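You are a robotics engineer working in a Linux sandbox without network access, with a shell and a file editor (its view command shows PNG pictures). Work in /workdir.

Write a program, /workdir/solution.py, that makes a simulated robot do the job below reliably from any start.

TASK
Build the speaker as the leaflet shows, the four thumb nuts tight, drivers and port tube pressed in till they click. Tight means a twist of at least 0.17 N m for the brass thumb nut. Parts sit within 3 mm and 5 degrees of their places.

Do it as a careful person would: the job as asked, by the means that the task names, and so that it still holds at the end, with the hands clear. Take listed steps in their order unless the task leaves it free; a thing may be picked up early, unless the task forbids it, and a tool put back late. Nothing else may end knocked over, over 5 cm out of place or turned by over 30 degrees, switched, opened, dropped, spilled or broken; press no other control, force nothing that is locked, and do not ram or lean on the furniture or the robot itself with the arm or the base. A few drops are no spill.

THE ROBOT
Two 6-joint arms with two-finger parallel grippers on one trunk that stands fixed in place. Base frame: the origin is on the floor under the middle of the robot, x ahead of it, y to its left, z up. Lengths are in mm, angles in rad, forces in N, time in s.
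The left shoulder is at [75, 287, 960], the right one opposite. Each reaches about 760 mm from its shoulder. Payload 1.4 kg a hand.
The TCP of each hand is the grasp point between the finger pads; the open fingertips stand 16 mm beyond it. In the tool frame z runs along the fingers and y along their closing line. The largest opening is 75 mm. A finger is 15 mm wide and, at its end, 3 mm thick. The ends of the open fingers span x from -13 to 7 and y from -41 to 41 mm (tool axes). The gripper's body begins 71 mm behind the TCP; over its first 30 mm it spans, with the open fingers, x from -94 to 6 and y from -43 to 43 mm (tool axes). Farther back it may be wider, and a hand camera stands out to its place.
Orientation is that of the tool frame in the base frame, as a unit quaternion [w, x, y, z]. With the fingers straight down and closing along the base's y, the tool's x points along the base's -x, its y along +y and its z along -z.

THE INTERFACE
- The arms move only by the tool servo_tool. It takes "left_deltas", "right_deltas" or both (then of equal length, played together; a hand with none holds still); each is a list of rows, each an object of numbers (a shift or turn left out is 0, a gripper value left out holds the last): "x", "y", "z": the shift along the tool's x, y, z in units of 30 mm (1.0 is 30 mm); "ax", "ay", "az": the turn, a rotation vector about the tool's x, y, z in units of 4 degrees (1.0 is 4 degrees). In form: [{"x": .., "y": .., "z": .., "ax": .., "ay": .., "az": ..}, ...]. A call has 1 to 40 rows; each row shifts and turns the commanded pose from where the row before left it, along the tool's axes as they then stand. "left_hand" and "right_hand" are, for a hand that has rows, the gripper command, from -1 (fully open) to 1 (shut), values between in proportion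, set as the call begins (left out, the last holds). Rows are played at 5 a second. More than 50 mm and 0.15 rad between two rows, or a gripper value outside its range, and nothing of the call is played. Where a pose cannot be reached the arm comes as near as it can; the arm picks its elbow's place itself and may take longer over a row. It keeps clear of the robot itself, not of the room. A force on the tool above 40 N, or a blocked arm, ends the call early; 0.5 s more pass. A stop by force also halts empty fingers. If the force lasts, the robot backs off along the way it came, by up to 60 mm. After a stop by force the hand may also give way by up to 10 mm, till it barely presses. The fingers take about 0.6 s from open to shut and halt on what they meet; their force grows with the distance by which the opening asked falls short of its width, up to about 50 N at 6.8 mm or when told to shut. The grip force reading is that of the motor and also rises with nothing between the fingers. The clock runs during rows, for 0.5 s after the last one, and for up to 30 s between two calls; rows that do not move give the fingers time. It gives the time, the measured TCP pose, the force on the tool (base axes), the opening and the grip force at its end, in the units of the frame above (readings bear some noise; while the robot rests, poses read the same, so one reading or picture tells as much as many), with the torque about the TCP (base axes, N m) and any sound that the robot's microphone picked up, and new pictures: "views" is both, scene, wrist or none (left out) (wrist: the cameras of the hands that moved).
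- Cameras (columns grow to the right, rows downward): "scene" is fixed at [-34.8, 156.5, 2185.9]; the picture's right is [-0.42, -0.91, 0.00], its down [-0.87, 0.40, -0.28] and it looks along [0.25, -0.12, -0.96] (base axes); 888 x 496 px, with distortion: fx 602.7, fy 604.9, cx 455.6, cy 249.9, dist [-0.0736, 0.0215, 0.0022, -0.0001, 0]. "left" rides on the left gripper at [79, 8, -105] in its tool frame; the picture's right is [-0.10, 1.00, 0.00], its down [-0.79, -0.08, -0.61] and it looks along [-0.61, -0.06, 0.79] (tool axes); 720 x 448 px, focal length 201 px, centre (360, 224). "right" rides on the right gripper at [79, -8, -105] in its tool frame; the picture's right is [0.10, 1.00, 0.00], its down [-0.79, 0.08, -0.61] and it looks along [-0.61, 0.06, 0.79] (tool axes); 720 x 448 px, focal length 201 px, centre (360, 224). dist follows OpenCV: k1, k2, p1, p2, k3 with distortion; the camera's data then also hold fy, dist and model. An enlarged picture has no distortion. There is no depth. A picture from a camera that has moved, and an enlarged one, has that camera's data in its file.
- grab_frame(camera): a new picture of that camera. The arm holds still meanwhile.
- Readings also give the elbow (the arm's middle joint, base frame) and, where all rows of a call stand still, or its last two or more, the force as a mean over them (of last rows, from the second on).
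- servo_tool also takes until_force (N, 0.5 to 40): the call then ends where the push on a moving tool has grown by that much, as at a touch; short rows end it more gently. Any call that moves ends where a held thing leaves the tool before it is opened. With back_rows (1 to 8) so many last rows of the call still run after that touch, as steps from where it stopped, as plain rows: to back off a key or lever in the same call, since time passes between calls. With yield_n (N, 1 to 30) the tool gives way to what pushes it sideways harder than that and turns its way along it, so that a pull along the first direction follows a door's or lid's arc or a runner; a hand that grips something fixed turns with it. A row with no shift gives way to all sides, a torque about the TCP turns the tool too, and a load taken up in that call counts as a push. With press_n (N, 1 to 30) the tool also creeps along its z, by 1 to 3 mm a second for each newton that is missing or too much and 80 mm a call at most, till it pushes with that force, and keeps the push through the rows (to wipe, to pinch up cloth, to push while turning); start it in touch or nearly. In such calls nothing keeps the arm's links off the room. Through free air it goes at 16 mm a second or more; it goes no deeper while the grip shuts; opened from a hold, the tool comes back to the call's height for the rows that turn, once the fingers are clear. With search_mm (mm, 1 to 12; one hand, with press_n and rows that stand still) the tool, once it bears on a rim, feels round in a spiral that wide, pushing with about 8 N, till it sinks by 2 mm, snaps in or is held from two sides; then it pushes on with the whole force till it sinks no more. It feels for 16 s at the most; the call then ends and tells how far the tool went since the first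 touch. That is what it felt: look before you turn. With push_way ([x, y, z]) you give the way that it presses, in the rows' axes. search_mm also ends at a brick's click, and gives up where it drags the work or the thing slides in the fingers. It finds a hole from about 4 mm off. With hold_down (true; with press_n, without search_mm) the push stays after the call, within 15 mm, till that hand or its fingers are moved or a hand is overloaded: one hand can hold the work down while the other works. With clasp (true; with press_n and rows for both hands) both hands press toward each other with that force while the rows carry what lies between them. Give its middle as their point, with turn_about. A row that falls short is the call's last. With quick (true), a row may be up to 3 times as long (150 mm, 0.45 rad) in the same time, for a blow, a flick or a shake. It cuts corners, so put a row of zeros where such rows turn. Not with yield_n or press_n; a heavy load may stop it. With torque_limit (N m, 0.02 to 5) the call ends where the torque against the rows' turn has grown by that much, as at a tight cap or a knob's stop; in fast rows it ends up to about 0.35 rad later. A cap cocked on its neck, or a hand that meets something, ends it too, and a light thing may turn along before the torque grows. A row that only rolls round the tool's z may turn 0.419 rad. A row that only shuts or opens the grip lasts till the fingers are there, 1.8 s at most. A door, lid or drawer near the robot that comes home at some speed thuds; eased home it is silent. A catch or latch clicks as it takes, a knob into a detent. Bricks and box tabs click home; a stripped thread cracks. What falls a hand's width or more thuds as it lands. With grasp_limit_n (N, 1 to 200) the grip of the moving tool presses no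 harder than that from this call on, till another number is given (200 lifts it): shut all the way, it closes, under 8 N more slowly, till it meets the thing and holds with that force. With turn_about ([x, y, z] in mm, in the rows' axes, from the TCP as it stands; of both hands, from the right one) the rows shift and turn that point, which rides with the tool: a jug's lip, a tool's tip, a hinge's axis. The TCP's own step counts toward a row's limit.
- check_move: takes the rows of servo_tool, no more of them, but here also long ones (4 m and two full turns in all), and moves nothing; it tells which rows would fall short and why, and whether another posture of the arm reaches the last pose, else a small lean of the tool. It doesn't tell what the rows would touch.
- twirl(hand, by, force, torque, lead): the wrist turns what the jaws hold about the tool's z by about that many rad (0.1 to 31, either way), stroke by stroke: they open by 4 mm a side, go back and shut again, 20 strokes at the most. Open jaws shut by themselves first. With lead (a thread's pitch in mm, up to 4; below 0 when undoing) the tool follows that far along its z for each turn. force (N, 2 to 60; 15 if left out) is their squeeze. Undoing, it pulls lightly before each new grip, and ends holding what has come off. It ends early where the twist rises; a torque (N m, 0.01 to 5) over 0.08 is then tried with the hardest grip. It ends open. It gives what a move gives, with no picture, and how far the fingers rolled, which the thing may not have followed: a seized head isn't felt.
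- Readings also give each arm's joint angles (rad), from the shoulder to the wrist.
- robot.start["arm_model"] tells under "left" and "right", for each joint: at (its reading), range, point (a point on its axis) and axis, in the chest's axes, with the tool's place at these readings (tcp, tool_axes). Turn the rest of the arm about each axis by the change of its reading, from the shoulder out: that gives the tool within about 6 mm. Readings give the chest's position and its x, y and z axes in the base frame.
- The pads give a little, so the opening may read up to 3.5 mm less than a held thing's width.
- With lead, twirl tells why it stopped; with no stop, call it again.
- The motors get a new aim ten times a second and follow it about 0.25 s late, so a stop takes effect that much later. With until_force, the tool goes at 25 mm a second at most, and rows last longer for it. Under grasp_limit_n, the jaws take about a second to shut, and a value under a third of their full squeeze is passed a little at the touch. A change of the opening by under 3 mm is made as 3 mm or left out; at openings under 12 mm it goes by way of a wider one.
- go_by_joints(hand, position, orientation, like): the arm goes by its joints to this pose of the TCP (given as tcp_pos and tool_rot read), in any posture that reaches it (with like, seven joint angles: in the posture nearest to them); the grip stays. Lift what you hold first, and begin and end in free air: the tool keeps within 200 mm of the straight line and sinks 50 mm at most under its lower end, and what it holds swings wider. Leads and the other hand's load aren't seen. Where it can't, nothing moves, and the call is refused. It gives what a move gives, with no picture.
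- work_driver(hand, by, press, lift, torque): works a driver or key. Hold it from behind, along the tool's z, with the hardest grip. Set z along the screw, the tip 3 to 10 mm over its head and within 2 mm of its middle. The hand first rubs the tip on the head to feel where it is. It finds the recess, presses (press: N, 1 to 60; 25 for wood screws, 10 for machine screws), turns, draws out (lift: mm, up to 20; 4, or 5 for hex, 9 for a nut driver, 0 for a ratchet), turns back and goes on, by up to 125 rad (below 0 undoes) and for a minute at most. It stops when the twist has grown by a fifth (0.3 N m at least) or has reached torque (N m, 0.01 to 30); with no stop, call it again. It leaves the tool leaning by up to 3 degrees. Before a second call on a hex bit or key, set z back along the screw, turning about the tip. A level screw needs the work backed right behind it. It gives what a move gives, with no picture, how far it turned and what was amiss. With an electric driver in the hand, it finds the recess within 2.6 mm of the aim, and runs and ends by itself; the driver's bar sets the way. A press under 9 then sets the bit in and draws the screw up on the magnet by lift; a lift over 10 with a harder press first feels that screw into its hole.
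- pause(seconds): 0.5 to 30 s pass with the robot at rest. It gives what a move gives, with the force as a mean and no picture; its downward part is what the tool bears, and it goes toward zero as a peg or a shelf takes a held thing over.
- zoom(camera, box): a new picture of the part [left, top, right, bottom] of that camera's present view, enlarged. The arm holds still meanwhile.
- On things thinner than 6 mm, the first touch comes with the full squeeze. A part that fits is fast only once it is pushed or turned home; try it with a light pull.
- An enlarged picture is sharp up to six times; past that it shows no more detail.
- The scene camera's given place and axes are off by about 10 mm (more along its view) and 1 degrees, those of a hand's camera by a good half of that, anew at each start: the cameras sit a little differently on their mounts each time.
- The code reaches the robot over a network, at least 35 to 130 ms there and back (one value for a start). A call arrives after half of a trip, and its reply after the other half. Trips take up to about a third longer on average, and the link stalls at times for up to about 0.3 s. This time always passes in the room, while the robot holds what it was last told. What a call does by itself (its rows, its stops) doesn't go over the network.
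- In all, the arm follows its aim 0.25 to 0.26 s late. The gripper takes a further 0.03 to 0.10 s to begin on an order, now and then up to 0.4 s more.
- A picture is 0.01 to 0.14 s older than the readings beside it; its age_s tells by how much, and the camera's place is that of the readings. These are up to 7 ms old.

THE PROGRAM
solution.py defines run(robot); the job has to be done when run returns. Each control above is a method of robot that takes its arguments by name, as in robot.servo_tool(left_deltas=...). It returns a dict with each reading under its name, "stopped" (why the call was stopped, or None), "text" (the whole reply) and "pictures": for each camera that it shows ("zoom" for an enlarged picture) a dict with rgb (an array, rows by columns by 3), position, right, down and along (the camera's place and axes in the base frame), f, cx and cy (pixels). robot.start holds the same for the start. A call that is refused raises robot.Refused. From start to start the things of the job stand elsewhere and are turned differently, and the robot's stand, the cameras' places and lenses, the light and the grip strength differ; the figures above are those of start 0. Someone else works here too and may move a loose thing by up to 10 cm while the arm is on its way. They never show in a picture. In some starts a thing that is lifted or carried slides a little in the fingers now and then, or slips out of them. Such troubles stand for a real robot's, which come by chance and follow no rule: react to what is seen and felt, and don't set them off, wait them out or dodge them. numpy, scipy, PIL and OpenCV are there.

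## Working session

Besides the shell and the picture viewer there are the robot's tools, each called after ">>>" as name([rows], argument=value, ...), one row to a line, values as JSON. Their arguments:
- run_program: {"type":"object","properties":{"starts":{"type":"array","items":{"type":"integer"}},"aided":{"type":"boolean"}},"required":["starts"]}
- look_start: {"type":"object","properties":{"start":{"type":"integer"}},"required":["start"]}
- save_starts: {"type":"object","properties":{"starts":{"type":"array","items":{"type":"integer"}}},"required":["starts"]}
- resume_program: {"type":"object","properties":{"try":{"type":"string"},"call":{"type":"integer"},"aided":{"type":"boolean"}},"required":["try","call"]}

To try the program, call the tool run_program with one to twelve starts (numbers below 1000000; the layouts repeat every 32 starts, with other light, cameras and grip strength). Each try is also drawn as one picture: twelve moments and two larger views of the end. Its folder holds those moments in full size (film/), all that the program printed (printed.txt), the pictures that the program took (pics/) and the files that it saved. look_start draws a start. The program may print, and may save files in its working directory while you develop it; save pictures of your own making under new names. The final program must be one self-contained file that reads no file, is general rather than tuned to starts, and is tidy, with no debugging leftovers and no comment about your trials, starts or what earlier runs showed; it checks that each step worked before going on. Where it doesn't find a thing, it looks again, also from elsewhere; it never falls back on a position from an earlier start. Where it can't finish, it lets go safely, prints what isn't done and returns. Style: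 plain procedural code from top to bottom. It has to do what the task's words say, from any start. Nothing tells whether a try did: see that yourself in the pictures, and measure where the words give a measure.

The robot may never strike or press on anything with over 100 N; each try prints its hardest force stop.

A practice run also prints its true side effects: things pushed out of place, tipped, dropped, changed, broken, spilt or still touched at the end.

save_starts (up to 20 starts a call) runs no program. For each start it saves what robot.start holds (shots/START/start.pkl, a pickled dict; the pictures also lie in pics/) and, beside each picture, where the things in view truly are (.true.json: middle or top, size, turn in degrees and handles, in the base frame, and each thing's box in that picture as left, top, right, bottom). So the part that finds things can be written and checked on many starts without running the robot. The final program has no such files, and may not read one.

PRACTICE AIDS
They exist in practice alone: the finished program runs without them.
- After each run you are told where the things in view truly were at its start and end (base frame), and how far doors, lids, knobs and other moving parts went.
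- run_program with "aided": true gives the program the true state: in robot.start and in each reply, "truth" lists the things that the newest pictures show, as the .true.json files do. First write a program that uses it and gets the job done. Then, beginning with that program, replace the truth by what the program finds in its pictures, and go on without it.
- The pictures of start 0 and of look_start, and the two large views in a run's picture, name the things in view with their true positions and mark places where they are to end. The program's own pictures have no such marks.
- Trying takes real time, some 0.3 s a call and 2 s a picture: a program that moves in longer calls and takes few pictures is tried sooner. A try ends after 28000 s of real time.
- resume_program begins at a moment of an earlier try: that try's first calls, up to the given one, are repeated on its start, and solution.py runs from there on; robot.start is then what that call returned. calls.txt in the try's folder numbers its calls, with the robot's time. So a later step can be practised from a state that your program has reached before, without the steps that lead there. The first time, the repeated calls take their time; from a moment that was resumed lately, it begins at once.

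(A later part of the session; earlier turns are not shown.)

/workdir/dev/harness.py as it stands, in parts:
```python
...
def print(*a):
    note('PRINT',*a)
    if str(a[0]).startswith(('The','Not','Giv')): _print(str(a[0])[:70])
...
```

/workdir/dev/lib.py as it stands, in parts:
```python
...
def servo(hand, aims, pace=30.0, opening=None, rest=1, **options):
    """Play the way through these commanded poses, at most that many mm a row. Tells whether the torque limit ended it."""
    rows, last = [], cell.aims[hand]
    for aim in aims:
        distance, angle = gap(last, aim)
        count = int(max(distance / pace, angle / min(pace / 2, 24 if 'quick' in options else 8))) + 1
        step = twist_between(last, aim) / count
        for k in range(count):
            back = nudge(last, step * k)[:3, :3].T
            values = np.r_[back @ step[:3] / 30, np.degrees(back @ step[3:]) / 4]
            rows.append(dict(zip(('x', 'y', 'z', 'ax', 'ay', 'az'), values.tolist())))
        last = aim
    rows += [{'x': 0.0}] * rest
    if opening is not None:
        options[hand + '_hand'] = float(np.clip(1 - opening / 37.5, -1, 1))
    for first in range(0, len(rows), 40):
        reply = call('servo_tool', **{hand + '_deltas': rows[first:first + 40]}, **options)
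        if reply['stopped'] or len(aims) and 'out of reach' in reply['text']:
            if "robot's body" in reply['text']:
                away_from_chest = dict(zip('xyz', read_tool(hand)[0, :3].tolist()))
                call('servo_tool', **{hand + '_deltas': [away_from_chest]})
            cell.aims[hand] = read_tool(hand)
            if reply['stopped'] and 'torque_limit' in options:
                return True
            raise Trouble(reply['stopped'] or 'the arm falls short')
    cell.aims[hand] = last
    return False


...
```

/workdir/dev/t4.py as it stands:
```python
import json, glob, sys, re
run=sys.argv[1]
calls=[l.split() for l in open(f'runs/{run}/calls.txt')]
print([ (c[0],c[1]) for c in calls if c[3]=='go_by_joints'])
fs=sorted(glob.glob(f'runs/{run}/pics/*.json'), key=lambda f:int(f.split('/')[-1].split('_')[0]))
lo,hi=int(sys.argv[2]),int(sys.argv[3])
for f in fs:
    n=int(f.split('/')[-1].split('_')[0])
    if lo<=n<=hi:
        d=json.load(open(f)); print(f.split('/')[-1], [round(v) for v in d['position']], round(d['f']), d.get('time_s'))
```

View /workdir/runs/063_start510/film.png

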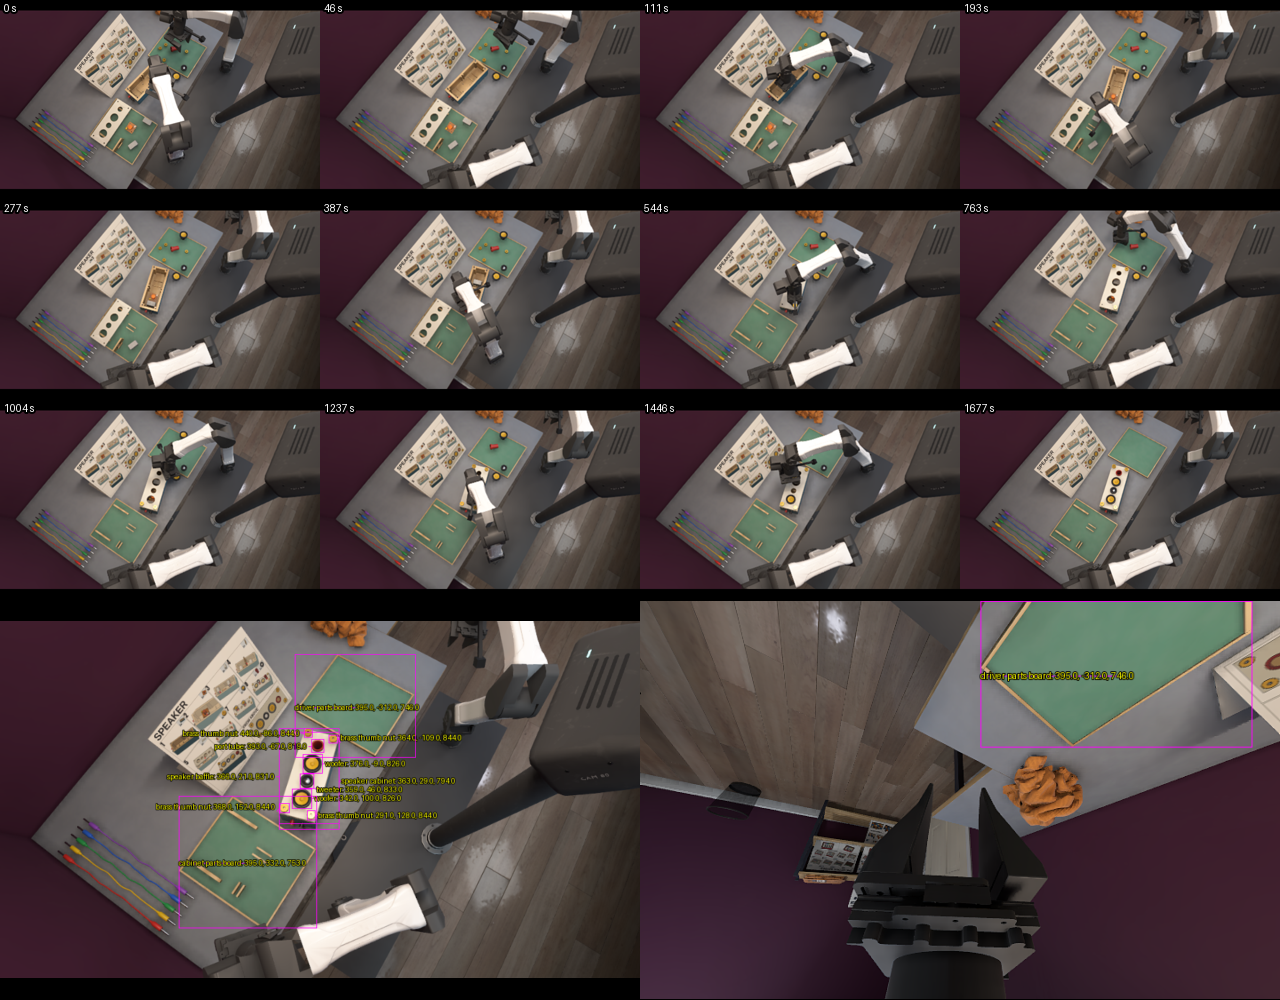

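```bash
cd /workdir; python3 dev/t4.py 063_start510 290 420 | cut -c1-200 | tail -n +2;  sed -n '280,372p' runs/063_start510/calls.txt | sed 's/servo_tool/S/; s/zoom/z/' | tr '\n' ';'; cat src/b_kinematics.py
```

```text
295_zoom.json [236, 179, 1035] 462 None
296_zoom.json [236, 179, 1035] 1205 None
298_zoom.json [128, 299, 1816] 450 None
301_zoom.json [309, -422, 916] 201 None
302_zoom.json [309, -422, 916] 1205 None
307_zoom.json [296, -169, 989] 530 None
308_zoom.json [296, -169, 989] 1205 None
310_zoom.json [291, -165, 973] 492 None
320_zoom.json [296, -162, 1010] 542 None
321_zoom.json [296, -162, 1010] 1205 None
324_zoom.json [128, 299, 1816] 450 None
326_zoom.json [454, -382, 921] 201 None
327_zoom.json [454, -382, 921] 1205 None
332_zoom.json [240, -30, 898] 1205 None
339_zoom.json [470, -375, 904] 1205 None
345_zoom.json [471, -377, 926] 964 None
346_zoom.json [471, -377, 926] 201 None
348_zoom.json [128, 299, 1816] 450 None
351_zoom.json [395, -282, 914] 201 None
352_zoom.json [395, -282, 914] 1205 None
357_zoom.json [236, -48, 888] 1205 None
363_zoom.json [426, -365, 891] 1205 None
369_zoom.json [423, -367, 916] 929 None
370_zoom.json [423, -367, 916] 201 None
373_zoom.json [128, 299, 1816] 450 None
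375_zoom.json [396, -325, 915] 201 None
376_zoom.json [396, -325, 915] 1205 None
381_zoom.json [236, -46, 886] 1205 None
388_zoom.json [424, -363, 887] 1205 None
394_zoom.json [421, -364, 913] 934 None
395_zoom.json [421, -364, 913] 201 None
397_zoom.json [128, 299, 1816] 450 None
400_zoom.json [493, -375, 931] 201 None
401_zoom.json [493, -375, 931] 1205 None
407_zoom.json [234, -33, 899] 1205 None
413_zoom.json [474, -369, 901] 1205 None
419_zoom.json [472, -370, 926] 984 None
420_zoom.json [472, -370, 926] 201 None
280 607.6 s S;281 607.7 s z;282 607.8 s z;283 614.8 s S;284 614.8 s z;285 630.3 s S;286 630.3 s z;287 630.5 s z;288 633.7 s S;289 634.9 s S;290 636.7 s S;291 644.1 s S;292 644.1 s z;293 645.5 s S;294 646.3 s S;295 648.7 s S;296 649.5 s go_by_joints;297 657.0 s S;298 657.0 s z;299 658.9 s S;300 660.2 s S;301 661.2 s S;302 662.4 s S;303 664.3 s S;304 664.4 s z;305 664.6 s z;306 670.5 s S;307 670.6 s z;308 683.0 s S;309 683.1 s z;310 683.2 s z;311 686.6 s S;312 687.8 s S;313 689.6 s S;314 696.4 s S;315 696.5 s z;316 698.1 s S;317 698.8 s S;318 701.2 s S;319 702.0 s go_by_joints;320 709.4 s S;321 709.5 s z;322 711.3 s S;323 712.7 s S;324 713.6 s S;325 714.8 s S;326 716.8 s S;327 716.9 s z;328 717.1 s z;329 723.0 s S;330 723.1 s z;331 736.6 s S;332 736.6 s z;333 736.8 s z;334 740.2 s S;335 741.4 s S;336 743.2 s S;337 750.2 s S;338 750.3 s z;339 751.9 s S;340 752.7 s S;341 755.0 s S;342 755.8 s go_by_joints;343 763.3 s S;344 763.4 s z;345 765.0 s S;346 766.4 s S;347 767.4 s S;348 768.5 s S;349 770.5 s S;350 770.5 s z;351 770.9 s z;352 776.6 s S;353 776.6 s z;354 794.8 s S;355 795.7 s S;356 795.8 s z;357 796.0 s z;358 799.4 s S;359 800.6 s S;360 802.4 s S;361 809.4 s S;362 809.5 s z;363 810.9 s S;364 811.7 s S;365 814.0 s S;366 814.8 s go_by_joints;367 822.3 s S;368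 822.3 s z;369 824.0 s S;370 825.3 s S;371 826.3 s S;372 827.5 s S;# ---------------------------------------------------------------- the arms

FEET = {'left': shift(60, 300, 960), 'right': shift(60, -300, 960)}
UPPER_ARM, FOREARM, CRANK, WRIST = 264.0, 252.3, 13.75, 74.0
WRIST_TO_TCP = np.array([44.3, 0.0, 166.3])
JOINT_LOW = np.array([-140.0, -88.0, 42.0, -88.0, -88.0, -118.0])
JOINT_HIGH = np.array([140.0, 118.0, 175.0, 88.0, 88.0, 118.0])

# What the readings do not know: 6 joint offsets (degrees), the sag of 4 joints (degrees per metre of lever),
# the foot's shift and lean, and the camera's shift and turn on its mount.
FLAWS_USUAL = np.r_[np.zeros(6), 2.5, -3.0, 12.5, 13.0, np.zeros(11)]
FLAWS_SPREAD = np.r_[np.full(6, 2.5), 2.0, 2.0, 2.5, 2.5, 4.0, 4.0, 4.0, 0.5, 0.5, 4.0, 4.0, 8.0, 0.5, 0.5, 0.5]


def links(joints):
    """Frames at the shoulder, elbow, wrist bend, wrist swing and TCP, from the arm's foot."""
    q = np.moveaxis(joints, -1, 0)
    shoulder = spin('z', -q[0]) @ shift(20) @ spin('y', q[1])
    elbow = shoulder @ shift(z=UPPER_ARM) @ spin('y', q[2] - CRANK)
    bend = elbow @ shift(z=FOREARM) @ spin('y', q[3] + CRANK)
    swing = bend @ shift(z=WRIST) @ spin('x', -q[4])
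    return shoulder, elbow, bend, swing, swing @ spin('z', -q[5]) @ shift(*WRIST_TO_TCP)


def solve_joints(tool, straightest=CRANK):
    """Joint angles (degrees) for tool poses given from the arm's foot. An arm that is too short keeps the height and stays closer in."""
    wrist = apply(tool, -WRIST_TO_TCP)
    azimuth = np.degrees(np.arctan2(wrist[..., 1], wrist[..., 0]))
    axes = spin('z', -azimuth) @ tool
    pitch = np.arctan2(axes[..., 0, 2], axes[..., 2, 2]) % (2 * np.pi)
    out = np.hypot(wrist[..., 0], wrist[..., 1]) - 20 - WRIST * np.sin(pitch)
    up = wrist[..., 2] - WRIST * np.cos(pitch)
    longest = abs(UPPER_ARM + FOREARM * np.exp(1j * np.radians(straightest - CRANK)))
    out = np.minimum(out, np.sqrt(np.maximum(longest ** 2 - up ** 2, 0)))
    fold = np.arccos(np.clip((out ** 2 + up ** 2 - UPPER_ARM ** 2 - FOREARM ** 2) / (2 * UPPER_ARM * FOREARM), -1, 1))
    lean = np.arctan2(out, up) - np.arctan2(FOREARM * np.sin(fold), UPPER_ARM + FOREARM * np.cos(fold))
    swing, roll = np.arcsin(np.clip(axes[..., 1, 2], -1, 1)), -np.arctan2(axes[..., 1, 0], axes[..., 1, 1])
    joints = np.degrees(np.stack([np.radians(-azimuth), lean, fold, pitch - lean - fold, swing, roll], -1))
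    return joints + (0, 0, CRANK, -CRANK, 0, 0)


def joint_errors(flaws, joints):
    *hinges, tool = links(joints)
    weight_at = apply(tool, np.array([-44.0, 0.0, -110.0]))
    axes = [hinge[..., :3, 1] for hinge in hinges[:3]] + [-hinges[3][..., :3, 0]]
    errors = np.zeros(np.shape(joints)) + flaws[:6]
    for j, (hinge, axis) in enumerate(zip(hinges, axes)):
        errors[..., j + 1] += flaws[6 + j] * np.cross(axis, hinge[..., :3, 3] - weight_at)[..., 2] / 1000
    return errors


def true_foot(hand, flaws):
    return nudge(FEET[hand], np.r_[flaws[10:13], np.radians(flaws[13:15]), 0])


def true_tool(hand, flaws, read):
    joints = solve_joints(inv(FEET[hand]) @ read)
    return true_foot(hand, flaws) @ links(joints + joint_errors(flaws, joints))[-1]


def true_mount(hand, flaws):
    return nudge(cell.mounts[hand], np.r_[flaws[15:18], np.radians(flaws[18:])])


def true_camera(hand, flaws, told):
    return true_tool(hand, flaws, told @ inv(cell.mounts[hand])) @ true_mount(hand, flaws)


def joints_for(hand, tool, straightest=CRANK):
    """The joint readings at which the tool truly stands at these poses."""
    flaws = cell.flaws[hand]
    joints = solve_joints(inv(true_foot(hand, flaws)) @ tool, straightest + flaws[2])
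    return joints - joint_errors(flaws, joints - flaws[:6])


def tool_for(hand, joints):
    flaws = cell.flaws[hand]
    return true_foot(hand, flaws) @ links(joints + joint_errors(flaws, joints))[-1]


def leeway(hand, tool):
    """Degrees between the joints and their nearest stop at these poses."""
    joints = joints_for(hand, tool)
    return np.minimum(joints - JOINT_LOW, JOINT_HIGH - joints).min(-1)
```

```bash
cd /workdir && cmp solution.py runs/063_start511/solution.py && echo "same as the file that ran"; grep -n -i "truth\|pickle\|open(\|imwrite\|debug\|start [0-9]\|trial run\|earlier run" solution.py; grep -c "print(" solution.py; grep -n "print(" solution.py; python3 -c "import ast;ast.parse(open('solution.py').read());print('parses')"
```

```text
same as the file that ran
5
1255:            print(f'{trouble}; looking again')
1970:            print(f'{trouble}; trying again')
2002:        print(f'Giving up: {reason}')
2009:            print(trouble)
2010:    print('Not done: ' + ', '.join(not_done()) if not_done() else 'The speaker is built.')
parses
```

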